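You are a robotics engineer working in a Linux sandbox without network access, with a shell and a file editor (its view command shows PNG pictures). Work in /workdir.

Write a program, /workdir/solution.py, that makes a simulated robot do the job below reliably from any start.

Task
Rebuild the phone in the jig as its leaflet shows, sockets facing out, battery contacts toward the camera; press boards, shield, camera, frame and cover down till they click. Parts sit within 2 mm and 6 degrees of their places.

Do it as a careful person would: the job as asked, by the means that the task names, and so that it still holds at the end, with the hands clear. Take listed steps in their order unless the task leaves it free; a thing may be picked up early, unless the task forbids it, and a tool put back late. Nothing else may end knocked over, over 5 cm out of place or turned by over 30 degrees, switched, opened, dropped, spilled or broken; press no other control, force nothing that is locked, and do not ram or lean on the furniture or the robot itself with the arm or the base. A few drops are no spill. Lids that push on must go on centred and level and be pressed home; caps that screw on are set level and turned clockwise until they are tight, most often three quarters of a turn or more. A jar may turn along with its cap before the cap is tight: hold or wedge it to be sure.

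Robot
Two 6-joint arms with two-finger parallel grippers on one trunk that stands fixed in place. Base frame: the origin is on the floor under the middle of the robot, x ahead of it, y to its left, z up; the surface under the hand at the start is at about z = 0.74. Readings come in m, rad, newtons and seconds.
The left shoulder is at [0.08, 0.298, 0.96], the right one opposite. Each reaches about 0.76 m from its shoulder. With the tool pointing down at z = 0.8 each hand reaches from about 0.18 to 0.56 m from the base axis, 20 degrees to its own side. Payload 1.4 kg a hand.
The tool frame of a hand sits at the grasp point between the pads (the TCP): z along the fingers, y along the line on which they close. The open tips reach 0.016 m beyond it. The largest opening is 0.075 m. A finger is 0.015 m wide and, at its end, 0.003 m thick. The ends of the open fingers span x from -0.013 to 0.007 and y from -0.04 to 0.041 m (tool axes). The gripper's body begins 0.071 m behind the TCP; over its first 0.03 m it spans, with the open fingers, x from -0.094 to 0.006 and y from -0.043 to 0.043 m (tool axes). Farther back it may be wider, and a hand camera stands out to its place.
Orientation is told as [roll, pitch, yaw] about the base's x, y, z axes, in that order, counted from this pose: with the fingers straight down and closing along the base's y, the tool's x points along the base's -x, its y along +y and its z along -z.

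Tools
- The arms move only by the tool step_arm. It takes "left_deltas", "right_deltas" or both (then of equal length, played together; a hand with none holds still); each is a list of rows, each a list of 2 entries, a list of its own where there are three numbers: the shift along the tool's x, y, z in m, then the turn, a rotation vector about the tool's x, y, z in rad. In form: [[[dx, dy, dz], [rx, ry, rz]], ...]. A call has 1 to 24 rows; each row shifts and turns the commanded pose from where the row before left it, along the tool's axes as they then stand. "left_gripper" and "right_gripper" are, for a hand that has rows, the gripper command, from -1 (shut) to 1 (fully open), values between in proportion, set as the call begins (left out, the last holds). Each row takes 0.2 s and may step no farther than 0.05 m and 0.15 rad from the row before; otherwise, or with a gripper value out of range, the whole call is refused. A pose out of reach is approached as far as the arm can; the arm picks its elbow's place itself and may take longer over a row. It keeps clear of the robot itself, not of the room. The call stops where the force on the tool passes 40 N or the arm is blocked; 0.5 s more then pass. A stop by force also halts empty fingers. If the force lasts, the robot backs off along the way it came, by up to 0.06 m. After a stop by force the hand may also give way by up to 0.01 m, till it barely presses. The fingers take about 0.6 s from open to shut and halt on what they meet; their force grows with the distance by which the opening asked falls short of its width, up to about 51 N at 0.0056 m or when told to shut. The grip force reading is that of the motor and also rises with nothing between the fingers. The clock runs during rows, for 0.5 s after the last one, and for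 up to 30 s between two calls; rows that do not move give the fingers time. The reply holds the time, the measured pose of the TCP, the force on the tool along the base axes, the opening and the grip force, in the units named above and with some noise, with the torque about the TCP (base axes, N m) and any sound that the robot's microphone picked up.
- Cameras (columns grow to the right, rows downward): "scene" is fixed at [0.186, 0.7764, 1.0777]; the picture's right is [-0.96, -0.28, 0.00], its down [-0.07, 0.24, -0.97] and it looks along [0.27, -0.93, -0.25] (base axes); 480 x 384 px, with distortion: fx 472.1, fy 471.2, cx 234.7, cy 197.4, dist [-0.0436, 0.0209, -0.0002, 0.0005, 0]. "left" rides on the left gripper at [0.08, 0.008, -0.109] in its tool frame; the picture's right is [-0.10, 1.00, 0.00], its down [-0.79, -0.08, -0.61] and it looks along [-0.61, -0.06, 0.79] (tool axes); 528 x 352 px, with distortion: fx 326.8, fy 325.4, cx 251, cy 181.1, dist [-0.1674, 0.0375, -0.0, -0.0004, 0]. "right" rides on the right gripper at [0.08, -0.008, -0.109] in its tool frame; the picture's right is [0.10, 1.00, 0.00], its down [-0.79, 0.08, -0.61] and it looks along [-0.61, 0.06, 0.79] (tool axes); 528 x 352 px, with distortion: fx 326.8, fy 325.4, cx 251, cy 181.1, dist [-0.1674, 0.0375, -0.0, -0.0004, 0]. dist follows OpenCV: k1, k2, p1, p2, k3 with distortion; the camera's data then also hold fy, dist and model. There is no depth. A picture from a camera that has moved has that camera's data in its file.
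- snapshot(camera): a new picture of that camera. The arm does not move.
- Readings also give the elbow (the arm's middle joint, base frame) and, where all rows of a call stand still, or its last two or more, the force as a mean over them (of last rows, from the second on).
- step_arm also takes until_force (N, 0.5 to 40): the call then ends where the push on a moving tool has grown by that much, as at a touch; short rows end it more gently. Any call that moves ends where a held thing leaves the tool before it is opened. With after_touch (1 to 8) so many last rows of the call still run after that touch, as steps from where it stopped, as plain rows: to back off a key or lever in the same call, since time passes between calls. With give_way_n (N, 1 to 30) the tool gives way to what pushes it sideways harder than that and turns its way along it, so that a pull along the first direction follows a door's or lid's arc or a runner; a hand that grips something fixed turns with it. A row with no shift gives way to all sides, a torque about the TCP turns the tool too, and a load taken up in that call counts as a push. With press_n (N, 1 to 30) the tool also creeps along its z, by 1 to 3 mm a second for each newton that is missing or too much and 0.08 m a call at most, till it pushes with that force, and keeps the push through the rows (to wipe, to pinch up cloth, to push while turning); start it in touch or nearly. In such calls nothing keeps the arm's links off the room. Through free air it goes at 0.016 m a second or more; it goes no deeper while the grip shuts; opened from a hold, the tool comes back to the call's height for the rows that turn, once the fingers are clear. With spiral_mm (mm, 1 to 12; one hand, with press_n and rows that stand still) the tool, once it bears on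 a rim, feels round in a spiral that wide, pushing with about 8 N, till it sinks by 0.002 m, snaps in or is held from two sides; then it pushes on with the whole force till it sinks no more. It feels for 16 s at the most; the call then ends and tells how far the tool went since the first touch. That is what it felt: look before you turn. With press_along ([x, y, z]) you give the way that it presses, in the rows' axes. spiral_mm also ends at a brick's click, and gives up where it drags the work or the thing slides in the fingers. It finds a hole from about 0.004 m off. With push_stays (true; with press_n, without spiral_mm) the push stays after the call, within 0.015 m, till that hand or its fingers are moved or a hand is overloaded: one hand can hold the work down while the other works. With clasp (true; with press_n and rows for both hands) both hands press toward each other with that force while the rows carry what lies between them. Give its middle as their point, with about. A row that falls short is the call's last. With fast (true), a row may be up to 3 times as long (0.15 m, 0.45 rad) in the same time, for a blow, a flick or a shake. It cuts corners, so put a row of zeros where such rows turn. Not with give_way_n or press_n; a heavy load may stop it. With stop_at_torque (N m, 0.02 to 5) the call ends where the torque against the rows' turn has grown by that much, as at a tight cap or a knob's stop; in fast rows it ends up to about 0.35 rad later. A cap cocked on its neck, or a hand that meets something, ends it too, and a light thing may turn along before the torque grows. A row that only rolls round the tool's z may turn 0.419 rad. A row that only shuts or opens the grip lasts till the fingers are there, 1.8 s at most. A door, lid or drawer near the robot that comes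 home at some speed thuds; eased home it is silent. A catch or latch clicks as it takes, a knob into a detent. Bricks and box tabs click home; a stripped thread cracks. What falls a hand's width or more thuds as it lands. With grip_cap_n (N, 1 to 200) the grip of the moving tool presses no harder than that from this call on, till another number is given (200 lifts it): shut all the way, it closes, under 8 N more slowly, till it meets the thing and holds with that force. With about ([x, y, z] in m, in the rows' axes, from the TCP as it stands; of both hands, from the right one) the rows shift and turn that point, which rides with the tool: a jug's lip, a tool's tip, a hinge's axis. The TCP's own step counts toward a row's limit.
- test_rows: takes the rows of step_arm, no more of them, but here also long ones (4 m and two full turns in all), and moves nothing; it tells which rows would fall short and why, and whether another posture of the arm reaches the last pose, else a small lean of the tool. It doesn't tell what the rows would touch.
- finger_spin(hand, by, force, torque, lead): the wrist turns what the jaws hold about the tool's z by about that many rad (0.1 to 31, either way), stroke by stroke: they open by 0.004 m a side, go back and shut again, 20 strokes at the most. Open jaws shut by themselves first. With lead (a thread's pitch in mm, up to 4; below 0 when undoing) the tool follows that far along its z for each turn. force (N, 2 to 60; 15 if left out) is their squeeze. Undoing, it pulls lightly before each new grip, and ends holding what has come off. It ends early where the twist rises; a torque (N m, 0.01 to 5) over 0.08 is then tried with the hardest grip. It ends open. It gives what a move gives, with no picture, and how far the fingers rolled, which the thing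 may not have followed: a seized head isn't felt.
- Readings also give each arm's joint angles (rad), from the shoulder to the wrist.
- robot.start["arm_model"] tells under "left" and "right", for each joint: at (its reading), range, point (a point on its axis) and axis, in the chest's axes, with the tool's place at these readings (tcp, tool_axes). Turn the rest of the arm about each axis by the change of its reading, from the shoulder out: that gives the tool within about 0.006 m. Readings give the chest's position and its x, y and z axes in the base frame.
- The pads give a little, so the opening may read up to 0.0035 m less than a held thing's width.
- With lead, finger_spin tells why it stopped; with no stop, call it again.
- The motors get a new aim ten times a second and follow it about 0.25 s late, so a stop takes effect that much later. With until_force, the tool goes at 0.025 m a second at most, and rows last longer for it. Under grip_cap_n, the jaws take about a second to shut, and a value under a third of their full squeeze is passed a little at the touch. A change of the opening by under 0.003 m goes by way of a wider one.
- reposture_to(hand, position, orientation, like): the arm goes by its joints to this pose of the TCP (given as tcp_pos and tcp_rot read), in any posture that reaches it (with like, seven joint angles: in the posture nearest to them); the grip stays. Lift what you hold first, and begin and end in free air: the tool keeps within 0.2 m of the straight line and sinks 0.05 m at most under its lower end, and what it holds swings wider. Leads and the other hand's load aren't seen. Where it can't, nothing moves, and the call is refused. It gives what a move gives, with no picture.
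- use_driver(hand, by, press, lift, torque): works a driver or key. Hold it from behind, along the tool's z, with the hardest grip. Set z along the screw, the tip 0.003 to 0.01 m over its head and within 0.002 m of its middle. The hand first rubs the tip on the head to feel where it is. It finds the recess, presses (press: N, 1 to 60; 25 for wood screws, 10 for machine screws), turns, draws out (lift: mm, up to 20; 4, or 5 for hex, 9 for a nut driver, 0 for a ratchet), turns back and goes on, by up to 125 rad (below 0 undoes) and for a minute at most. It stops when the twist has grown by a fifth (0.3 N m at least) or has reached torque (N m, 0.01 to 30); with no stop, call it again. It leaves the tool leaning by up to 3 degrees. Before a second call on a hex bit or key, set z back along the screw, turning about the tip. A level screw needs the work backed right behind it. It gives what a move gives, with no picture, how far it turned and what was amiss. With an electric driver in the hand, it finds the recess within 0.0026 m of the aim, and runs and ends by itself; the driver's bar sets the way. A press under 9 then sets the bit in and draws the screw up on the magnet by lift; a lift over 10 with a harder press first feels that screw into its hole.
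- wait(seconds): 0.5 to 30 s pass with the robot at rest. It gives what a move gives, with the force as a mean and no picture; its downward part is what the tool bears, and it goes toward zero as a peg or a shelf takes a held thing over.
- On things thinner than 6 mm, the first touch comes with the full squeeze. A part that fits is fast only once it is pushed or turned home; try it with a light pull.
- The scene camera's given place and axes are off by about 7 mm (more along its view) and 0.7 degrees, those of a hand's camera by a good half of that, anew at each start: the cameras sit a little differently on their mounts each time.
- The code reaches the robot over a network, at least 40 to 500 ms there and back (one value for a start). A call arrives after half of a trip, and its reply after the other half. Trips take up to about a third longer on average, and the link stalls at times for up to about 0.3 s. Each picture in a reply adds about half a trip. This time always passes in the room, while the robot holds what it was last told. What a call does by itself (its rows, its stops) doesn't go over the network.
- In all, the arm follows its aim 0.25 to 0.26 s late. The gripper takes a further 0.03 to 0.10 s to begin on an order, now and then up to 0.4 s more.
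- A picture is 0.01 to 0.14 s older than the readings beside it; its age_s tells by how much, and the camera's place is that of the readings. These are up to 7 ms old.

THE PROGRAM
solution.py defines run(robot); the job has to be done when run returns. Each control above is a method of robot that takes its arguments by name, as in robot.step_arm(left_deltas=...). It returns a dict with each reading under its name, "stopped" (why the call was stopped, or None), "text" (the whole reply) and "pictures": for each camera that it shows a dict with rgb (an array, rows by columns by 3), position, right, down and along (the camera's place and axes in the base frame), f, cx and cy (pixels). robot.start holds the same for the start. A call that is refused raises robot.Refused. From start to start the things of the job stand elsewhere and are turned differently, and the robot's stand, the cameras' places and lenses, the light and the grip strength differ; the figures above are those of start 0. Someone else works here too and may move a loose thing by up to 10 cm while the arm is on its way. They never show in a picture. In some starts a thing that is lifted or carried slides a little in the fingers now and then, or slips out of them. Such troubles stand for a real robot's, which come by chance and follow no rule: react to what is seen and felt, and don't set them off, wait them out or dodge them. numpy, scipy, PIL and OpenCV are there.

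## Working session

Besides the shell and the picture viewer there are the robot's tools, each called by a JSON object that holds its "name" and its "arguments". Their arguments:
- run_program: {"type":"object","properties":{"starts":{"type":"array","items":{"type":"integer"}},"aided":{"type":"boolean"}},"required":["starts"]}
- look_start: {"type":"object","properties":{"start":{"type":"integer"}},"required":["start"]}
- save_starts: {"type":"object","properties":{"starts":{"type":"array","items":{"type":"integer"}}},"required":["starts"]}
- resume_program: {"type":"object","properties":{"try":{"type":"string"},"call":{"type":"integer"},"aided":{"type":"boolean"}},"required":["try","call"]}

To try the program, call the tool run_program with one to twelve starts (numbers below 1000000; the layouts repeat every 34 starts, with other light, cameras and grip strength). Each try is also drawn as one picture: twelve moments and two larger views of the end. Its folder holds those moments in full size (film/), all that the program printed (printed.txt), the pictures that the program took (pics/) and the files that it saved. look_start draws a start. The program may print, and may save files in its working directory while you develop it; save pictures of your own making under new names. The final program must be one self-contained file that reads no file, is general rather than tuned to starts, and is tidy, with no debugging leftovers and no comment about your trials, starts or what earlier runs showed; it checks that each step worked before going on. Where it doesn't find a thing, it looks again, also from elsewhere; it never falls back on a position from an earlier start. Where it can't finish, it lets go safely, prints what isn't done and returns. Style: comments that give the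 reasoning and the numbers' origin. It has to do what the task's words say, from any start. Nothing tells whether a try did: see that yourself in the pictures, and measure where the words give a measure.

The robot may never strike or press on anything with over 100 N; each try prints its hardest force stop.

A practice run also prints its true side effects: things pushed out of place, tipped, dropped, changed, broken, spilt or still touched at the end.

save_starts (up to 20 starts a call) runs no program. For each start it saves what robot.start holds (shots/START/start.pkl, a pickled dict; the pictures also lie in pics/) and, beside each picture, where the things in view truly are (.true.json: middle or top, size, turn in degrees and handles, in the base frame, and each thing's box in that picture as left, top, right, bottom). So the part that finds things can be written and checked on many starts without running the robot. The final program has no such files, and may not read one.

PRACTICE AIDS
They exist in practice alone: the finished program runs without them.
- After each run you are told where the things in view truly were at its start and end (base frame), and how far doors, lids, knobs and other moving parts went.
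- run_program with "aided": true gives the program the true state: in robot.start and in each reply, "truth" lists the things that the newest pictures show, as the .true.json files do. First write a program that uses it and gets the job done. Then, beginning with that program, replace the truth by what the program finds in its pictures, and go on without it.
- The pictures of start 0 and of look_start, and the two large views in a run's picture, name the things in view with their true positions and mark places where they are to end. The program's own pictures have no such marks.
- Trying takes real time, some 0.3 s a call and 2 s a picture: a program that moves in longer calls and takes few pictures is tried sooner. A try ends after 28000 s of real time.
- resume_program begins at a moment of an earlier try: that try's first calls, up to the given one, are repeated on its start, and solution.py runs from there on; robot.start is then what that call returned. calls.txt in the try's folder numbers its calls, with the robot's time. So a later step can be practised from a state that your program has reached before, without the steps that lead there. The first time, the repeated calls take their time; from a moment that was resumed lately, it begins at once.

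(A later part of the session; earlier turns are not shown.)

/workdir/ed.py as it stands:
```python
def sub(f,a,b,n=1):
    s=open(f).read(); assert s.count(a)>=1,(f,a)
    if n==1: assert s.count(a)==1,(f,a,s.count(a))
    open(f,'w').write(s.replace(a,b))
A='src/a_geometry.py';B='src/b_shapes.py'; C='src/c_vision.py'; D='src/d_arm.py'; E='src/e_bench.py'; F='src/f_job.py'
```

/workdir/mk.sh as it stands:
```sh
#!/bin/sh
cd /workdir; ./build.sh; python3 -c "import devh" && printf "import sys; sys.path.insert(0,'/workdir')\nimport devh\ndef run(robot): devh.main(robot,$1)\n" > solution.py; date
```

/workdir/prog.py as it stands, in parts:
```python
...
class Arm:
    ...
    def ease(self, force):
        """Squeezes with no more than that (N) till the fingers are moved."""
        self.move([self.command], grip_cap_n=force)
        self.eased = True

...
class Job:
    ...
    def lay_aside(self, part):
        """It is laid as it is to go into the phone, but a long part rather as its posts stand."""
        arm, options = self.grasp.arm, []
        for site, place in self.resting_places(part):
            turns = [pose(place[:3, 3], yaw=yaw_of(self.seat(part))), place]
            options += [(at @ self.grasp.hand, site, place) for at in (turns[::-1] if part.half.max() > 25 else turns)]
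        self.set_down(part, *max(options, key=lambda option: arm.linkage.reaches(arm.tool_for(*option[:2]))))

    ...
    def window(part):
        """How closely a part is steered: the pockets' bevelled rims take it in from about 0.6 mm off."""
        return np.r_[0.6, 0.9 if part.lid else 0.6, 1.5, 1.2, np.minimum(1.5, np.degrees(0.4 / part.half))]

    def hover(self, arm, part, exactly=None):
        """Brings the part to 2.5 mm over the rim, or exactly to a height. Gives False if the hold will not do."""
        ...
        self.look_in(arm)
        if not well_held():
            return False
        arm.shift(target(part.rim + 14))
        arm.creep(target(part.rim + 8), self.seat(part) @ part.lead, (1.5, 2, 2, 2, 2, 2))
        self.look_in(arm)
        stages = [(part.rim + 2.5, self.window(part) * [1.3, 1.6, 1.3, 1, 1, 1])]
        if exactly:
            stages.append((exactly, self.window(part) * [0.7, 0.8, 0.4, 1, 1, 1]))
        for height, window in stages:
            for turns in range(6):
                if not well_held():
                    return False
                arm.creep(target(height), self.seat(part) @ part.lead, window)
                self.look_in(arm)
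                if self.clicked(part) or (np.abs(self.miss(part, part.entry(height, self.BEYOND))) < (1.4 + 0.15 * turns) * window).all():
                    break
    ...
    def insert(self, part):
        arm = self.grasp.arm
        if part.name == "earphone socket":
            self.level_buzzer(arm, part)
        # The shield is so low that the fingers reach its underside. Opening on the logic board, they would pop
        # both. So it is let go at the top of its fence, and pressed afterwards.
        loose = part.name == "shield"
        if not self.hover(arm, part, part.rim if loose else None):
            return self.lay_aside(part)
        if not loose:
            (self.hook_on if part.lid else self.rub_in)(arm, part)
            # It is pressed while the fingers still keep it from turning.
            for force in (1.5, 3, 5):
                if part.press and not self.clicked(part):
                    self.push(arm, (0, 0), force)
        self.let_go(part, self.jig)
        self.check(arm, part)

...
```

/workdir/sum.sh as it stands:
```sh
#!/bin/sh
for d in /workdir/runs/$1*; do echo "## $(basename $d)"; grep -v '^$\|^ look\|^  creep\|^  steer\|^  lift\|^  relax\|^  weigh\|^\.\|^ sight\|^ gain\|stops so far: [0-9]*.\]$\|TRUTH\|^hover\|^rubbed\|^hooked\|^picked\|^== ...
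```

View /workdir/v/m.png

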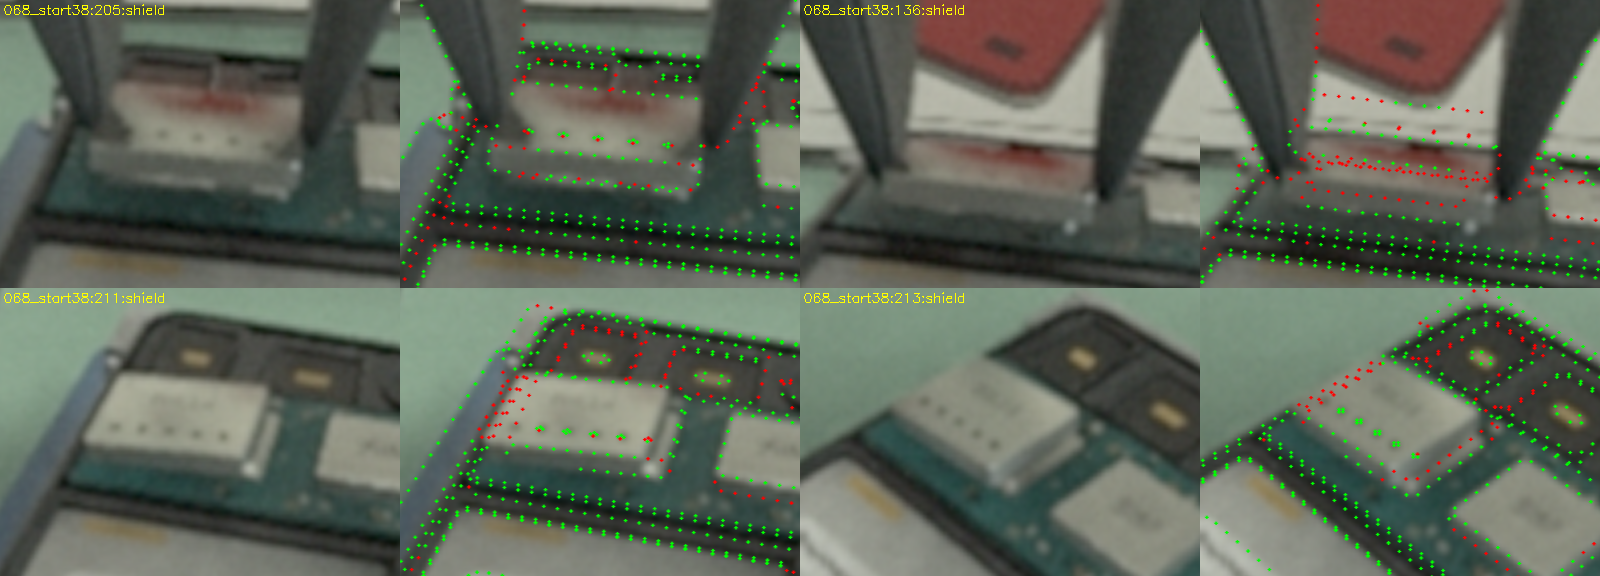

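```bash
cd /workdir; python3 - <<'EOF'
from ed import *
sub(F,"self.window(part) * [0.7, 0.8, 0.4, 1, 1, 1]","self.window(part) * [0.7, 0.8, 0.55, 1, 1, 1]")
sub(F,'''        # both. So it is let go at the top of its fence, and pressed afterwards.
        loose = part.name == "shield"
        if not self.hover(arm, part, part.rim if loose else None):
            return self.lay_aside(part)
        if not loose:
''','''        # both. So it is let go just over its fence, gently lest the pads flick it, and is pressed afterwards.
        loose = part.name == "shield"
        if not self.hover(arm, part, part.rim + 1.1 if loose else None):
            return self.lay_aside(part)
        if loose:
            arm.ease(2)
        else:
''')
EOF
./mk.sh ""
```

```text
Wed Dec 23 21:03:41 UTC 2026
```

{"name": "run_program", "arguments": {"starts": [136,137,138,139,140,141,142,145,147,149,157,161], "aided": true}}

```text
start 136: the program ran to its end; ended at 841 s after 810 calls; force stops 0; side effects: none; picture: runs/069_start136/film.png
truly, at the start (base frame, m): blue earphone socket middle [0.48, 0.293, 0.756], turned -121.0 degrees; round gold buzzer motor middle [0.431, 0.211, 0.756], turned -121.0 degrees; black ringer speaker middle [0.4, 0.25, 0.756], turned -121.0 degrees; slim black battery middle [0.437, -0.091, 0.757], turned -30.0 degrees; teal logic board middle [0.521, 0.257, 0.756], turned -121.0 degrees; silver shield cover middle [0.494, 0.18, 0.753], turned -121.0 degrees; square camera module middle [0.455, 0.252, 0.758], turned -121.0 degrees; green port board middle [0.433, 0.305, 0.756], turned -121.0 degrees; white middle frame middle [0.549, -0.102, 0.755], turned -120.0 degrees; red back cover middle [0.502, -0.181, 0.755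], turned -120.0 degrees; white parts board middle [0.463, 0.238, 0.747], turned -121.0 degrees; cracked display middle [0.453, 0.453, 0.756], turned -90.0 degrees; black spares board middle [0.453, 0.453, 0.747], turned -90.0 degrees; stripped grey chassis middle [0.523, 0.048, 0.767], turned -90.0 degrees; grey parts board middle [0.503, -0.129, 0.749], turned -120.0 degrees; red scrap tray middle [0.578, 0.438, 0.75], turned -90.0 degrees
truly, at the end (base frame, m): black ringer speaker middle [0.475, 0.034, 0.77], turned -90.0 degrees; slim black battery middle [0.507, 0.052, 0.77], turned -90.0 degrees; teal logic board middle [0.532, 0.047, 0.77], turned -89.0 degrees; square camera module middle [0.569, 0.048, 0.771], turned -89.0 degrees; white middle frame middle [0.523, 0.048, 0.77], turned -90.0 degrees; red back cover middle [0.523, 0.048, 0.773], turned -90.0 degrees; black spares board middle [0.453, 0.453, 0.747], turned -90.0 degrees; white parts board middle [0.463, 0.238, 0.747], turned -121.0 degrees; grey parts board middle [0.503, -0.129, 0.749], turned -120.0 degrees; red scrap tray middle [0.578, 0.438, 0.75], turned -90.0 degrees

start 137: the program ran to its end; ended at 962 s after 836 calls; force stops 0; side effects: none; picture: runs/069_start137/film.png
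truly, at the start (base frame, m): blue earphone socket middle [0.425, 0.201, 0.756], turned -64.0 degrees; round gold buzzer motor middle [0.467, 0.115, 0.756], turned -64.0 degrees; black ringer speaker middle [0.418, 0.111, 0.756], turned -64.0 degrees; slim black battery middle [0.452, -0.156, 0.757], turned -9.0 degrees; teal logic board middle [0.477, 0.215, 0.756], turned -64.0 degrees; silver shield cover middle [0.527, 0.151, 0.753], turned -64.0 degrees; square camera module middle [0.446, 0.158, 0.758], turned -64.0 degrees; green port board middle [0.39, 0.168, 0.756], turned -64.0 degrees; white middle frame middle [0.561, -0.127, 0.755], turned -99.0 degrees; red back cover middle [0.544, -0.217, 0.755], turned -99.0 degrees; white parts board middle [0.462, 0.157, 0.747], turned -64.0 degrees; cracked display middle [0.453, 0.403, 0.756], turned -90.0 degrees; black spares board middle [0.453, 0.403, 0.747], turned -90.0 degrees; stripped grey chassis middle [0.523, -0.002, 0.767], turned -90.0 degrees; red scrap tray middle [0.578, 0.388, 0.75], turned -90.0 degrees; white key mat middle [0.484, 0.538, 0.778], turned -90.0 degrees
truly, at the end (base frame, m): blue earphone socket middle [0.57, 0.015, 0.77], turned -90.0 degrees; round gold buzzer motor middle [0.57, -0.019, 0.77], turned -64.0 degrees; black ringer speaker middle [0.475, -0.016, 0.77], turned -90.0 degrees; slim black battery middle [0.508, 0.002, 0.77], turned -90.0 degrees; teal logic board middle [0.532, -0.002, 0.77], turned -90.0 degrees; silver shield cover middle [0.547, 0.009, 0.771], turned -90.0 degrees; green port board middle [0.475, 0.008, 0.77], turned -89.0 degrees; white middle frame middle [0.523, -0.002, 0.77], turned -90.0 degrees; red back cover middle [0.523,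 -0.002, 0.773], turned -90.0 degrees; white parts board middle [0.462, 0.157, 0.747], turned -64.0 degrees; grey parts board middle [0.527, -0.168, 0.749], turned -99.0 degrees; red scrap tray middle [0.578, 0.388, 0.75], turned -90.0 degrees

start 138: the program ran to its end; ended at 830 s after 699 calls; force stops 0; side effects: none; picture: runs/069_start138/film.png
truly, at the start (base frame, m): blue earphone socket middle [0.488, 0.298, 0.756], turned -120.0 degrees; round gold buzzer motor middle [0.44, 0.215, 0.756], turned -120.0 degrees; black ringer speaker middle [0.409, 0.253, 0.756], turned -120.0 degrees; slim black battery middle [0.34, -0.09, 0.757], turned -22.0 degrees; teal logic board middle [0.529, 0.262, 0.756], turned -120.0 degrees; silver shield cover middle [0.503, 0.185, 0.753], turned -120.0 degrees; square camera module middle [0.464, 0.256, 0.758], turned -120.0 degrees; green port board middle [0.441, 0.309, 0.756], turned -120.0 degrees; white middle frame middle [0.452, -0.086, 0.755], turned -112.0 degrees; red back cover middle [0.416, -0.171, 0.755], turned -112.0 degrees; grey parts board middle [0.41, -0.119, 0.749], turned -112.0 degrees; white parts board middle [0.472, 0.242, 0.747], turned -120.0 degrees; cracked display middle [0.453, 0.453, 0.756], turned -90.0 degrees; black spares board middle [0.453, 0.453, 0.747], turned -90.0 degrees; stripped grey chassis middle [0.523, 0.048, 0.767], turned -90.0 degrees; white key mat middle [0.484, 0.588, 0.778], turned -90.0 degrees
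truly, at the end (base frame, m): square camera module middle [0.569, 0.048, 0.771], turned -89.0 degrees; white middle frame middle [0.523, 0.048, 0.77], turned -90.0 degrees; red back cover middle [0.523, 0.048, 0.773], turned -90.0 degrees; cracked display middle [0.453, 0.453, 0.756], turned -90.0 degrees; black spares board middle [0.453, 0.453, 0.747], turned -90.0 degrees; white parts board middle [0.472, 0.242, 0.747], turned -120.0 degrees; grey parts board middle [0.41, -0.119, 0.749], turned -112.0 degrees; white key mat middle [0.484, 0.588, 0.778], turned -90.0 degrees; orange front cover middle [0.508, 0.588, 0.776], turned -90.0 degrees; green keypad phone body middle [0.508, 0.588, 0.771], turned -90.0 degrees; red scrap tray middle [0.578, 0.438, 0.75], turned -90.0 degrees

start 139: the program ran to its end; ended at 1008 s after 832 calls; force stops 0; side effects: none; picture: runs/069_start139/film.png
truly, at the start (base frame, m): blue earphone socket middle [0.535, 0.149, 0.756], turned -102.0 degrees; round gold buzzer motor middle [0.515, 0.055, 0.756], turned -102.0 degrees; black ringer speaker middle [0.474, 0.082, 0.756], turned -102.0 degrees; slim black battery middle [0.433, -0.29, 0.757], turned 31.0 degrees; teal logic board middle [0.585, 0.128, 0.756], turned -102.0 degrees; silver shield cover middle [0.585, 0.047, 0.753], turned -102.0 degrees; square camera module middle [0.525, 0.102, 0.758], turned -102.0 degrees; green port board middle [0.487, 0.145, 0.756], turned -102.0 degrees; white middle frame middle [0.498, -0.198, 0.755], turned -59.0 degrees; red back cover middle [0.543, -0.278, 0.755], turned -59.0 degrees; white parts board middle [0.537, 0.092, 0.747], turned -102.0 degrees; cracked display middle [0.503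, 0.353, 0.756], turned -90.0 degrees; stripped grey chassis middle [0.573, -0.052, 0.767], turned -90.0 degrees; black spares board middle [0.503, 0.353, 0.747], turned -90.0 degrees; grey parts board middle [0.498, -0.252, 0.749], turned -59.0 degrees
truly, at the end (base frame, m): blue earphone socket middle [0.619, -0.035, 0.77], turned -89.0 degrees; round gold buzzer motor middle [0.619, -0.069, 0.77], turned -90.0 degrees; black ringer speaker middle [0.525, -0.067, 0.77], turned -90.0 degrees; slim black battery middle [0.557, -0.048, 0.77], turned -90.0 degrees; teal logic board middle [0.582, -0.052, 0.77], turned -90.0 degrees; silver shield cover middle [0.596, -0.041, 0.771], turned -89.0 degrees; green port board middle [0.525, -0.042, 0.77], turned -90.0 degrees; white middle frame middle [0.573, -0.052, 0.77], turned -90.0 degrees; red back cover middle [0.573, -0.052, 0.773], turned -90.0 degrees; grey parts board middle [0.498, -0.252, 0.749], turned -59.0 degrees

start 140: the program ran to its end; ended at 1037 s after 825 calls; force stops 0; side effects: none; picture: runs/069_start140/film.png
truly, at the start (base frame, m): blue earphone socket middle [0.488, 0.155, 0.756], turned -78.0 degrees; round gold buzzer motor middle [0.508, 0.061, 0.756], turned -78.0 degrees; black ringer speaker middle [0.459, 0.069, 0.756], turned -78.0 degrees; slim black battery middle [0.397, -0.278, 0.757], turned 38.0 degrees; teal logic board middle [0.543, 0.156, 0.756], turned -78.0 degrees; silver shield cover middle [0.575, 0.081, 0.753], turned -78.0 degrees; square camera module middle [0.498, 0.108, 0.758], turned -78.0 degrees; green port board middle [0.446, 0.132, 0.756], turned -78.0 degrees; white middle frame middle [0.449, -0.178, 0.755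], turned -52.0 degrees; red back cover middle [0.504, -0.252, 0.755], turned -52.0 degrees; grey parts board middle [0.456, -0.231, 0.749], turned -52.0 degrees; stripped grey chassis middle [0.573, -0.052, 0.767], turned -90.0 degrees; white key mat middle [0.534, 0.488, 0.778], turned -90.0 degrees; cracked display middle [0.503, 0.353, 0.756], turned -90.0 degrees; black spares board middle [0.503, 0.353, 0.747], turned -90.0 degrees; orange front cover middle [0.558, 0.488, 0.776], turned -90.0 degrees
truly, at the end (base frame, m): blue earphone socket middle [0.619, -0.035, 0.77], turned -90.0 degrees; round gold buzzer motor middle [0.619, -0.069, 0.77], turned -90.0 degrees; teal logic board middle [0.582, -0.052, 0.77], turned -90.0 degrees; silver shield cover middle [0.596, -0.041, 0.771], turned -89.0 degrees; square camera module middle [0.619, -0.052, 0.771], turned -89.0 degrees; green port board middle [0.525, -0.042, 0.77], turned -89.0 degrees; white middle frame middle [0.573, -0.052, 0.77], turned -90.0 degrees; red back cover middle [0.573, -0.052, 0.773], turned -90.0 degrees; grey parts board middle [0.456, -0.231, 0.749], turned -52.0 degrees; black spares board middle [0.503, 0.353, 0.747], turned -90.0 degrees; green keypad phone body middle [0.558, 0.488, 0.771], turned -90.0 degrees; white parts board middle [0.513, 0.103, 0.747], turned -78.0 degrees

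start 141: the program ran to its end; ended at 904 s after 682 calls; force stops 0; side effects: none; picture: runs/069_start141/film.png
truly, at the start (base frame, m): blue earphone socket middle [0.546, 0.3, 0.756], turned -123.0 degrees; round gold buzzer motor middle [0.494, 0.219, 0.756], turned -123.0 degrees; black ringer speaker middle [0.465, 0.259, 0.756], turned -123.0 degrees; slim black battery middle [0.504, -0.107, 0.757], turned -30.0 degrees; teal logic board middle [0.585, 0.262, 0.756], turned -123.0 degrees; silver shield cover middle [0.556, 0.186, 0.753], turned -123.0 degrees; square camera module middle [0.52, 0.26, 0.758], turned -123.0 degrees; green port board middle [0.5, 0.313, 0.756], turned -123.0 degrees; white middle frame middle [0.616, -0.119, 0.755], turned -120.0 degrees; red back cover middle [0.568, -0.198, 0.755], turned -120.0 degrees; white parts board middle [0.527, 0.245, 0.747], turned -123.0 degrees; cracked display middle [0.503, 0.453, 0.756], turned -90.0 degrees; black spares board middle [0.503, 0.453, 0.747], turned -90.0 degrees; stripped grey chassis middle [0.573, 0.048, 0.767], turned -90.0 degrees; grey parts board middle [0.569, -0.145, 0.749], turned -120.0 degrees
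truly, at the end (base frame, m): black ringer speaker middle [0.524, 0.033, 0.77], turned -90.0 degrees; slim black battery middle [0.557, 0.052, 0.77], turned -90.0 degrees; teal logic board middle [0.582, 0.048, 0.77], turned -90.0 degrees; square camera module middle [0.619, 0.048, 0.771], turned -90.0 degrees; white middle frame middle [0.573, 0.048, 0.77], turned -90.0 degrees; red back cover middle [0.573, 0.048, 0.773], turned -90.0 degrees; cracked display middle [0.503, 0.453, 0.756], turned -90.0 degrees; black spares board middle [0.503, 0.453, 0.747], turned -90.0 degrees; white parts board middle [0.527, 0.245, 0.747], turned -123.0 degrees

start 142: the program ran to its end; ended at 776 s after 746 calls; force stops 0; side effects: none; picture: runs/069_start142/film.png
truly, at the start (base frame, m): blue earphone socket middle [0.495, 0.286, 0.756], turned -63.0 degrees; round gold buzzer motor middle [0.538, 0.2, 0.756], turned -63.0 degrees; black ringer speaker middle [0.489, 0.196, 0.756], turned -63.0 degrees; slim black battery middle [0.459, -0.169, 0.757], turned 32.0 degrees; teal logic board middle [0.547, 0.301, 0.756], turned -63.0 degrees; silver shield cover middle [0.598, 0.237, 0.753], turned -63.0 degrees; square camera module middle [0.516, 0.243, 0.758], turned -63.0 degrees; green port board middle [0.46, 0.253, 0.756], turned -63.0 degrees; white middle frame middle [0.522, -0.076, 0.755], turned -58.0 degrees; red back cover middle [0.569, -0.155, 0.755], turned -58.0 degrees; cracked display middle [0.453, 0.453, 0.756], turned -90.0 degrees; stripped grey chassis middle [0.523, 0.048, 0.767], turned -90.0 degrees; black spares board middle [0.453, 0.453, 0.747], turned -90.0 degrees; white parts board middle [0.532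, 0.242, 0.747], turned -63.0 degrees; grey parts board middle [0.524, -0.129, 0.749], turned -58.0 degrees; red scrap tray middle [0.578, 0.438, 0.75], turned -90.0 degrees
truly, at the end (base frame, m): blue earphone socket middle [0.569, 0.066, 0.77], turned -90.0 degrees; round gold buzzer motor middle [0.569, 0.031, 0.77], turned -90.0 degrees; black ringer speaker middle [0.474, 0.034, 0.77], turned -90.0 degrees; slim black battery middle [0.507, 0.053, 0.77], turned -90.0 degrees; teal logic board middle [0.532, 0.048, 0.77], turned -90.0 degrees; silver shield cover middle [0.546, 0.059, 0.771], turned -87.0 degrees; green port board middle [0.475, 0.058, 0.77], turned -90.0 degrees; white middle frame middle [0.523, 0.048, 0.77], turned -90.0 degrees; red back cover middle [0.523, 0.048, 0.773], turned -90.0 degrees; cracked display middle [0.453, 0.453, 0.756], turned -90.0 degrees; black spares board middle [0.453, 0.453, 0.747], turned -90.0 degrees; white parts board middle [0.532, 0.242, 0.747], turned -63.0 degrees; white key mat middle [0.484, 0.588, 0.778], turned -90.0 degrees; orange front cover middle [0.508, 0.588, 0.776], turned -90.0 degrees; green keypad phone body middle [0.508, 0.588, 0.771], turned -90.0 degrees; red scrap tray middle [0.578, 0.438, 0.75], turned -90.0 degrees

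start 145: the program ran to its end; ended at 1045 s after 820 calls; force stops 0; side effects: none; picture: runs/069_start145/film.png
truly, at the start (base frame, m): blue earphone socket middle [0.536, 0.137, 0.756], turned -104.0 degrees; round gold buzzer motor middle [0.512, 0.044, 0.756], turned -104.0 degrees; black ringer speaker middle [0.472, 0.072, 0.756], turned -104.0 degrees; slim black battery middle [0.431, -0.288, 0.757], turned 3.0 degrees; teal logic board middle [0.585, 0.114, 0.756], turned -104.0 degrees; silver shield cover middle [0.582, 0.032, 0.753], turned -104.0 degrees; square camera module middle [0.524, 0.09, 0.758], turned -104.0 degrees; green port board middle [0.488, 0.134, 0.756], turned -104.0 degrees; white middle frame middle [0.532, -0.237, 0.755], turned -87.0 degrees; red back cover middle [0.534, -0.329, 0.755], turned -87.0 degrees; cracked display middle [0.453, 0.303, 0.756], turned -90.0 degrees; white parts board middle [0.536, 0.079, 0.747], turned -104.0 degrees; black spares board middle [0.453, 0.303, 0.747], turned -90.0 degrees; stripped grey chassis middle [0.523, -0.102, 0.767], turned -90.0 degrees; red scrap tray middle [0.578, 0.288, 0.75], turned -90.0 degrees; grey parts board middle [0.507, -0.284, 0.749], turned -87.0 degrees
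truly, at the end (base frame, m): round gold buzzer motor middle [0.569, -0.119, 0.77], turned -90.0 degrees; slim black battery middle [0.507, -0.097, 0.77], turned -90.0 degrees; teal logic board middle [0.532, -0.102, 0.77], turned -90.0 degrees; silver shield cover middle [0.546, -0.091, 0.771], turned -88.0 degrees; square camera module middle [0.569, -0.102, 0.771], turned -91.0 degrees; green port board middle [0.475, -0.091, 0.77], turned -90.0 degrees; white middle frame middle [0.523, -0.102, 0.77], turned -90.0 degrees; red back cover middle [0.523, -0.102, 0.773], turned -90.0 degrees; black spares board middle [0.453, 0.303, 0.747], turned -90.0 degrees; grey parts board middle [0.507, -0.284, 0.749], turned -87.0 degrees; red scrap tray middle [0.578, 0.288, 0.75], turned -90.0 degrees; stripped grey chassis middle [0.523, -0.102, 0.767], turned -90.0 degrees

start 147: the program ran to its end; ended at 1150 s after 877 calls; force stops 0; side effects: none; picture: runs/069_start147/film.png
truly, at the start (base frame, m): blue earphone socket middle [0.54, 0.157, 0.756], turned -88.0 degrees; round gold buzzer motor middle [0.543, 0.061, 0.756], turned -88.0 degrees; black ringer speaker middle [0.496, 0.078, 0.756], turned -88.0 degrees; slim black battery middle [0.466, -0.296, 0.757], turned 34.0 degrees; teal logic board middle [0.594, 0.149, 0.756], turned -88.0 degrees; silver shield cover middle [0.613, 0.07, 0.753], turned -88.0 degrees; square camera module middle [0.541, 0.109, 0.758], turned -88.0 degrees; green port board middle [0.494, 0.142, 0.756], turned -88.0 degrees; white middle frame middle [0.525, -0.2, 0.755], turned -56.0 degrees; red back cover middle [0.575, -0.277, 0.755], turned -56.0 degrees; stripped grey chassis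 middle [0.573, -0.052, 0.767], turned -90.0 degrees; grey parts board middle [0.528, -0.253, 0.749], turned -56.0 degrees; white parts board middle [0.556, 0.102, 0.747], turned -88.0 degrees; cracked display middle [0.503, 0.353, 0.756], turned -90.0 degrees; black spares board middle [0.503, 0.353, 0.747], turned -90.0 degrees; red scrap tray middle [0.628, 0.338, 0.75], turned -90.0 degrees
truly, at the end (base frame, m): blue earphone socket middle [0.62, -0.035, 0.77], turned -91.0 degrees; round gold buzzer motor middle [0.62, -0.069, 0.77], turned -90.0 degrees; slim black battery middle [0.558, -0.048, 0.77], turned -90.0 degrees; teal logic board middle [0.582, -0.052, 0.77], turned -90.0 degrees; silver shield cover middle [0.597, -0.041, 0.771], turned -91.0 degrees; square camera module middle [0.619, -0.052, 0.771], turned -89.0 degrees; green port board middle [0.525, -0.042, 0.77], turned -90.0 degrees; white middle frame middle [0.573, -0.052, 0.77], turned -90.0 degrees; red back cover middle [0.573, -0.052, 0.773], turned -90.0 degrees; grey parts board middle [0.528, -0.253, 0.749], turned -56.0 degrees

start 149: the program ran to its end; ended at 762 s after 728 calls; force stops 0; side effects: none; picture: runs/069_start149/film.png
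truly, at the start (base frame, m): blue earphone socket middle [0.476, 0.183, 0.756], turned -85.0 degrees; round gold buzzer motor middle [0.484, 0.088, 0.756], turned -85.0 degrees; black ringer speaker middle [0.437, 0.102, 0.756], turned -85.0 degrees; slim black battery middle [0.376, -0.206, 0.757], turned -2.0 degrees; teal logic board middle [0.531, 0.178, 0.756], turned -85.0 degrees; silver shield cover middle [0.554, 0.099, 0.753], turned -85.0 degrees; square camera module middle [0.48, 0.135, 0.758], turned -85.0 degrees; green port board middle [0.432, 0.165, 0.756], turned -85.0 degrees; white middle frame middle [0.481, -0.164, 0.755], turned -92.0 degrees; red back cover middle [0.475, -0.256, 0.755], turned -92.0 degrees; grey parts board middle [0.452, -0.209, 0.749], turned -92.0 degrees; white parts board middle [0.495, 0.129, 0.747], turned -85.0 degrees; cracked display middle [0.503, 0.353, 0.756], turned -90.0 degrees; black spares board middle [0.503, 0.353, 0.747], turned -90.0 degrees; stripped grey chassis middle [0.573, -0.052, 0.767], turned -90.0 degrees; red scrap tray middle [0.628, 0.338, 0.75], turned -90.0 degrees
truly, at the end (base frame, m): round gold buzzer motor middle [0.619, -0.069, 0.77], turned -90.0 degrees; teal logic board middle [0.582, -0.052, 0.77], turned -90.0 degrees; silver shield cover middle [0.596, -0.041, 0.771], turned -88.0 degrees; square camera module middle [0.619, -0.052, 0.771], turned -89.0 degrees; green port board middle [0.525, -0.041, 0.77], turned -90.0 degrees; white middle frame middle [0.573, -0.052, 0.77], turned -90.0 degrees; red back cover middle [0.573, -0.052, 0.773], turned -90.0 degrees; grey parts board middle [0.452, -0.209, 0.749], turned -92.0 degrees; cracked display middle [0.503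, 0.353, 0.756], turned -90.0 degrees; black spares board middle [0.503, 0.353, 0.747], turned -90.0 degrees; white key mat middle [0.534, 0.488, 0.778], turned -90.0 degrees; orange front cover middle [0.558, 0.488, 0.776], turned -90.0 degrees; white parts board middle [0.495, 0.129, 0.747], turned -85.0 degrees; green keypad phone body middle [0.558, 0.488, 0.771], turned -90.0 degrees; new display middle [0.582, 0.488, 0.776], turned -90.0 degrees

start 157: the program ran to its end; ended at 589 s after 425 calls; force stops 0; side effects: none; picture: runs/069_start157/film.png
truly, at the start (base frame, m): blue earphone socket middle [0.498, 0.278, 0.756], turned -77.0 degrees; round gold buzzer motor middle [0.519, 0.185, 0.756], turned -77.0 degrees; black ringer speaker middle [0.47, 0.192, 0.756], turned -77.0 degrees; slim black battery middle [0.451, -0.143, 0.757], turned 22.0 degrees; teal logic board middle [0.553, 0.28, 0.756], turned -77.0 degrees; silver shield cover middle [0.586, 0.206, 0.753], turned -77.0 degrees; square camera module middle [0.509, 0.232, 0.758], turned -77.0 degrees; green port board middle [0.457, 0.255, 0.756], turned -77.0 degrees; white middle frame middle [0.53, -0.062, 0.755], turned -68.0 degrees; red back cover middle [0.562, -0.148, 0.755], turned -68.0 degrees; white parts board middle [0.524, 0.227, 0.747], turned -77.0 degrees; cracked display middle [0.553, 0.453, 0.756], turned -90.0 degrees; black spares board middle [0.553, 0.453, 0.747], turned -90.0 degrees; grey parts board middle [0.522, -0.115, 0.749], turned -68.0 degrees; stripped grey chassis middle [0.623, 0.048, 0.767], turned -90.0 degrees
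truly, at the end (base frame, m): blue earphone socket middle [0.498, 0.278, 0.756], turned -77.0 degrees; round gold buzzer motor middle [0.519, 0.185, 0.756], turned -77.0 degrees; black ringer speaker middle [0.47, 0.192, 0.756], turned -77.0 degrees; slim black battery middle [0.451, -0.143, 0.757], turned 22.0 degrees; teal logic board middle [0.623, 0.053, 0.771], turned -83.0 degrees; silver shield cover middle [0.586, 0.206, 0.753], turned -77.0 degrees; square camera module middle [0.509, 0.232, 0.758], turned -77.0 degrees; green port board middle [0.457, 0.255, 0.756], turned -77.0 degrees; white middle frame middle [0.53, -0.062, 0.755], turned -68.0 degrees; red back cover middle [0.562, -0.148, 0.755], turned -68.0 degrees; stripped grey chassis middle [0.614, 0.052, 0.768], turned -83.0 degrees; white parts board middle [0.524, 0.227, 0.747], turned -77.0 degrees; grey parts board middle [0.522, -0.115, 0.749], turned -68.0 degrees; phone rebuild leaflet middle [0.878, 0.05, 0.873], turned -82.0 degrees; cracked display middle [0.553, 0.453, 0.756], turned -90.0 degrees; black spares board middle [0.553, 0.453, 0.747], turned -90.0 degrees

start 161: the program ran to its end; ended at 1207 s after 923 calls; force stops 0; side effects: none; picture: runs/069_start161/film.png
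truly, at the start (base frame, m): blue earphone socket middle [0.452, 0.309, 0.756], turned -69.0 degrees; round gold buzzer motor middle [0.487, 0.219, 0.756], turned -69.0 degrees; black ringer speaker middle [0.438, 0.219, 0.756], turned -69.0 degrees; slim black battery middle [0.445, -0.07, 0.757], turned -27.0 degrees; teal logic board middle [0.506, 0.319, 0.756], turned -69.0 degrees; silver shield cover middle [0.55, 0.25, 0.753], turned -69.0 degrees; square camera module middle [0.47, 0.264, 0.758], turned -69.0 degrees; green port board middle [0.414, 0.279, 0.756], turned -69.0 degrees; white middle frame middle [0.558, -0.074, 0.755], turned -117.0 degrees; red back cover middle [0.515, -0.156, 0.755], turned -117.0 degrees; grey parts board middle [0.513, -0.104, 0.749], turned -117.0 degrees; white parts board middle [0.486, 0.262, 0.747], turned -69.0 degrees; stripped grey chassis middle [0.573, 0.098, 0.767], turned -90.0 degrees; cracked display middle [0.503, 0.503, 0.756], turned -90.0 degrees; black spares board middle [0.503, 0.503, 0.747], turned -90.0 degrees
truly, at the end (base frame, m): square camera module middle [0.619, 0.098, 0.771], turned -89.0 degrees; white middle frame middle [0.573, 0.098, 0.77], turned -90.0 degrees; red back cover middle [0.573, 0.098, 0.773], turned -90.0 degrees; white parts board middle [0.486, 0.262, 0.747], turned -69.0 degrees; grey parts board middle [0.513, -0.104, 0.749], turned -117.0 degrees
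```

```bash
cd /workdir; cp prog.py old/prog_069.py; ./sum.sh 069 | sed 's/POPPED 0 missing \[\]/ALL/'
```

```text
## 069_start136
pick[3] logic l25 snap[36] pop[37] OK:logic 0.4,2.1; Something has popped; pressing the logic again. snap[62] pick[66] shield l20 SETDOWN[84] pick[102] shield l20 snap[136] OK:shield 0.3,0.7; pick[147] buzzer l30 OK:buzzer 0.1,6.7; pick[205] camera l25 NUDGE[250] snap[270] OK:camera 0.2,2.0; pick[278] earphone l30 TAMP[292] OK:buzzer 0.6,0.6; OK:earphone 0.6,0.2; pick[342] port l20 snap[377] OK:port 0.3,2.1; pick[385] speaker l20 OK:speaker 0.2,0.5; pick[449] frame l35    [464] t=477.9 stopped in row 2 (left hand): the held thing left the tool; the commanded pose is now the mea stopped in row 2 (left hand): the held thing left the tool; the commanded pose is now the measured one RECOVER[464] 56.0 SEARCH[464]    [465] t=478.6 stopped in row 1 (left hand): the held thing left the tool; the commanded pose is now the mea stopped in row 1 (left hand): the held thing left the tool; the commanded pose is now the measured one RECOVER[465] 56.0 SEARCH[465] FOUND[470] [ 549.9 -104.   750.9    0.1    0.3 -118.2] pick[470] frame l35 pop[535] snap[539] OK:frame 0.0,0.3; The camera has popped out. NUDGE[553] snap[566] OK:camera 0.2,0.5; pick[575] battery left -90 20 NUDGE[693] OK:battery 0.4,1.2; pick[738] cover r35 snap[800] OK:cover 0.4,0.6; ALL END calls 810 real 1610 
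## 069_start137
pick[6] logic l35 snap[63] OK:logic 0.4,1.1; pick[72] shield l30 NUDGE[109] snap[126] OK:shield 0.2,1.1; pick[134] buzzer r35 pick[266] buzzer r30 OK:buzzer 0.3,6.6; pick[335] camera r35 snap[375] OK:camera 0.4,2.5; pick[384] earphone l40 TAMP[405] OK:buzzer 0.5,0.5; OK:earphone 0.6,0.2; pick[485] port l20 snap[528] OK:port 0.2,1.8; pick[537] speaker l20 OK:speaker 0.4,0.2; pick[610] frame r25 snap[681] OK:frame 0.0,0.1; pick[691] battery r20 OK:battery 0.5,1.6; pick[756] cover r25 snap[826] OK:cover 0.6,0.2; ALL END calls 836 real 1635 
## 069_start138
pick[12] logic l25 snap[54] OK:logic 0.2,0.8; pick[63] shield l25 NUDGE[144] snap[159] OK:shield 0.0,2.3; pick[168] buzzer l30 OK:buzzer 0.4,0.2; pick[224] camera l30 snap[269] OK:camera 0.3,3.0; pick[278] earphone l30 TAMP[303] OK:buzzer 0.5,0.3; OK:earphone 0.3,0.3; pick[366] port l20 snap[397] OK:port 0.4,4.7; pick[406] speaker l20 OK:speaker 0.4,0.3; pick[460] frame l20 snap[529] OK:frame 0.0,0.4; pick[539] battery left -90 20 OK:battery 0.3,1.7; pick[601] cover l30 snap[688] OK:cover 1.8,0.6; ALL END calls 699 real 1490 
## 069_start139
pick[6] logic l50 snap[49] OK:logic 0.1,0.7; pick[58] shield l50 NUDGE[137] snap[157] OK:shield 0.1,1.3; pick[166] buzzer r40 OK:buzzer 0.4,0.5; pick[244] camera l50 snap[289] OK:camera 0.4,1.1; pick[298] earphone l50 TAMP[315]    [327] t=424.3  ['left hand out of reach, approached as far as the arm can: row 1 (row 1: the arm is stretch OK:buzzer 0.8,0.4; OK:earphone 0.8,1.0; pick[442] port l35 snap[500] OK:port 0.5,1.8; pick[509] speaker l40 OK:speaker 0.4,0.2; pick[558] frame r30 snap[628] OK:frame 0.0,0.1; pick[637] battery right -90 20 SETDOWN[657] pick[675] battery r30 NUDGE[718] OK:battery 0.5,1.4; pick[744] cover r30 snap[822] OK:cover 0.5,0.8; ALL END calls 832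 real 1711 
## 069_start140
pick[6] logic l50 snap[47] OK:logic 0.2,0.4; pick[57] shield r45 NUDGE[122] snap[144] OK:shield 0.1,0.4; pick[152] buzzer r35 OK:buzzer 0.4,0.4; pick[203] camera r35 SETDOWN[233] pick[248] camera r35 SETDOWN[286] pick[302] camera r35 snap[337] OK:camera 0.2,1.1; pick[347] earphone r45 TAMP[365] OK:buzzer 0.5,0.7; OK:earphone 0.4,0.5; pick[442] port l30 snap[473] OK:port 0.2,1.5; pick[482] speaker r20 OK:speaker 0.2,0.2; pick[532] frame r25 snap[592] OK:frame 0.0,0.6; pick[601] battery right -90 20 SETDOWN[627] pick[651] battery r25 OK:battery 0.8,1.2; pick[721] cover r30 snap[814] OK:cover 0.5,0.5; ALL END calls 825 real 1725 
## 069_start141
pick[3] logic l40 snap[36] OK:logic 0.2,1.0; pick[45] shield l35 NUDGE[82] snap[90] OK:shield 0.1,2.7; pick[101] buzzer l45 OK:buzzer 0.1,6.4; pick[153] camera l45 snap[190] OK:camera 0.2,2.1; pick[199] earphone l45 TAMP[221] OK:buzzer 0.6,0.6; OK:earphone 0.1,0.6; pick[271] port l20 snap[300] OK:port 0.5,2.7; pick[308] speaker l25 OK:speaker 0.3,0.1; pick[387] frame r45 SETDOWN[406] pick[428] frame r45 pop[513] snap[514] OK:frame 0.0,0.2; The camera has popped out. NUDGE[528] snap[541] OK:camera 0.4,3.3; pick[549] battery r45 OK:battery 0.4,1.3; pick[594] cover r45 snap[671] OK:cover 0.1,0.3; ALL END calls 682 real 1546 
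## 069_start142
pick[3] logic l25 snap[36] OK:logic 0.4,0.6; pick[45] shield l20 NUDGE[115] snap[126] OK:shield 0.1,2.6; pick[134] buzzer l30 OK:buzzer 0.2,0.6; pick[174] camera l30 snap[222] OK:camera 0.2,2.1; pick[231] earphone l30 TAMP[259] OK:buzzer 0.5,0.5; pop[311] OK:earphone 0.4,1.8; Something has popped; pressing the logic again. Something has popped; pressing the shield again. Something has popped; pressing the camera again. snap[392] pick[396] port l20 snap[439] OK:port 0.1,2.1; pick[448] speaker l20 OK:speaker 0.5,0.3; pick[516] frame r30 snap[596] OK:frame 0.0,0.2; pick[606] battery r30 OK:battery 0.2,1.2; pick[668] cover r35 snap[734] OK:cover 3.6,0.9; ALL END calls 746 real 1431 
## 069_start145
pick[6] logic l50 SETDOWN[36] pick[64] logic r20 snap[99] OK:logic 0.4,1.1; pick[108] shield r50 NUDGE[161] snap[177] OK:shield 0.2,2.5; pick[186] buzzer r35 OK:buzzer 0.3,6.6; pick[245] camera r50 snap[308] OK:camera 0.5,2.1; pick[317] earphone l50 SETDOWN[334] pick[349] earphone r25 TAMP[372] OK:buzzer 0.5,0.6; OK:earphone 0.1,1.0; pick[431] port l40 snap[456] OK:port 0.5,1.3; pick[465] speaker r30 OK:speaker 0.5,0.3; pick[548] frame r20 snap[633] OK:frame 0.0,0.5; pick[643] battery r20 OK:battery 0.2,0.9; pick[719] cover r20 snap[809] OK:cover 1.4,0.8; ALL END calls 820 real 1692 
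## 069_start147
pick[6] logic l50 snap[44] OK:logic 0.4,0.6; pick[53] shield l50 no good hold of the shield RECOVER[65] 27.7 pick[69] shield l50 NUDGE[130] snap[137] OK:shield 0.3,1.3; pick[146] buzzer r40 OK:buzzer 0.4,6.4; pick[225] camera r45 snap[266] OK:camera 0.2,1.9; pick[276] earphone l50 no good hold of the earphone RECOVER[290] 16.7 pick[294] earphone l50 TAMP[312] OK:buzzer 0.9,0.3; SETDOWN[362] pick[387] earphone r40 OK:earphone 0.2,0.3; pick[448] port l35 snap[478] OK:port 0.4,1.0; pick[487] speaker r30 OK:speaker 0.5,0.2; pick[585] frame r25 snap[651] OK:frame 0.0,0.0; pick[660] battery right -90 20 SETDOWN[679] pick[694] battery r25 OK:battery 1.1,1.7; pick[764] cover r25    [789] t=1033.5 stopped in row 2 (right hand): the held thing left the tool; the commanded pose is now the m stopped in row 2 (right hand): the held thing left the tool; the commanded pose is now the measured one RECOVER[789] 55.9 SEARCH[789] FOUND[791] [ 578.8 -266.6  751.8   -0.1   -0.   -57.7] pick[791] cover r25 snap[868] OK:cover 0.8,0.6; ALL END calls 877 real 1808 
## 069_start149
pick[6] logic l50 snap[36] OK:logic 0.1,1.0; pick[45] shield l50 NUDGE[96] snap[122] OK:shield 0.1,1.5; pick[131] buzzer r35 OK:buzzer 0.2,6.6; pick[194] camera r45 snap[260] OK:camera 0.2,1.3; pick[270] earphone r50 TAMP[318] OK:buzzer 0.6,0.8; OK:earphone 0.2,0.3; pick[386] port l35 snap[425] OK:port 0.3,1.2; pick[434] speaker r30 OK:speaker 0.2,0.5; pick[519] frame r30 snap[605] OK:frame 0.0,0.2; pick[615] battery r30 OK:battery 0.6,1.4; pick[656] cover r30 snap[719] OK:cover 0.6,0.7; ALL END calls 728 real 1413 
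## 069_start157
pick[6] logic l50 NUDGE[66] pick[97] logic l45 NUDGE[142] pick[173] logic l45 SETDOWN[198] pick[215] logic l45 the jig is not to be seen RECOVER[226] 75.0 pick[226] logic l45 the jig has been moved RECOVER[238] 74.5 pick[238] logic l40 SETDOWN[266] pick[289] logic l40 the jig is not to be seen RECOVER[303] 75.0 pick[303] logic l40 the jig has been moved RECOVER[312] 75.0 pick[312] logic l40 the logic is not in its place RECOVER[420] 75.0 SEARCH[420] FOUND[422] [557.9  45.2 767.5  -1.9   2.9  91.5] pick[422] logic left 90 30 the logic is not where it was RECOVER[425] 18.1 Traceback (most recent call last):   File "/workdir/devh.py", line 162, in main     if m: J.install(m[0])           ~~~~~~~~~^^^^^^   File "/workdir/devh.py", line 106, in g     r=f(self,*a,**k)   File "/workdir/prog.py", line 1864, in install     raise Trouble(f"the {part.name} does not get into its place") prog.Trouble: the logic does not get into its place POPPED 0 missing ['logic', 'shield', 'buzzer', 'camera', 'earphone', 'port board', 'speaker', 'frame', 'batter END calls 425 real 1138 
## 069_start161
pick[3] logic l30 snap[36] OK:logic 0.1,0.5; pick[45] shield l25 NUDGE[99] snap[118] OK:shield 0.1,0.2; pick[126] buzzer l35 OK:buzzer 0.3,6.5; pick[177] camera l30 snap[206] OK:camera 0.2,2.0; pick[215] earphone l35 TAMP[234] the buzzer is not in its place RECOVER[272] 7.7 OK:earphone 0.4,0.3; SEARCH[343] FOUND[351] [627.7  36.9 739.9  -0.2  -1.  -86.8] pick[351] buzzer l35 SETDOWN[421] pick[435] buzzer l35 OK:buzzer 0.3,6.7; pick[552] port l20 snap[608] OK:port 0.1,2.0; pick[616] speaker l20 OK:speaker 0.3,0.4; pick[685] frame l30 snap[761] OK:frame 0.0,0.7; pick[772] battery left -90 20 OK:battery 0.3,1.9; pick[837] cover l35 snap[912] OK:cover 0.5,0.6; ALL END calls 923 real 1949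 
```

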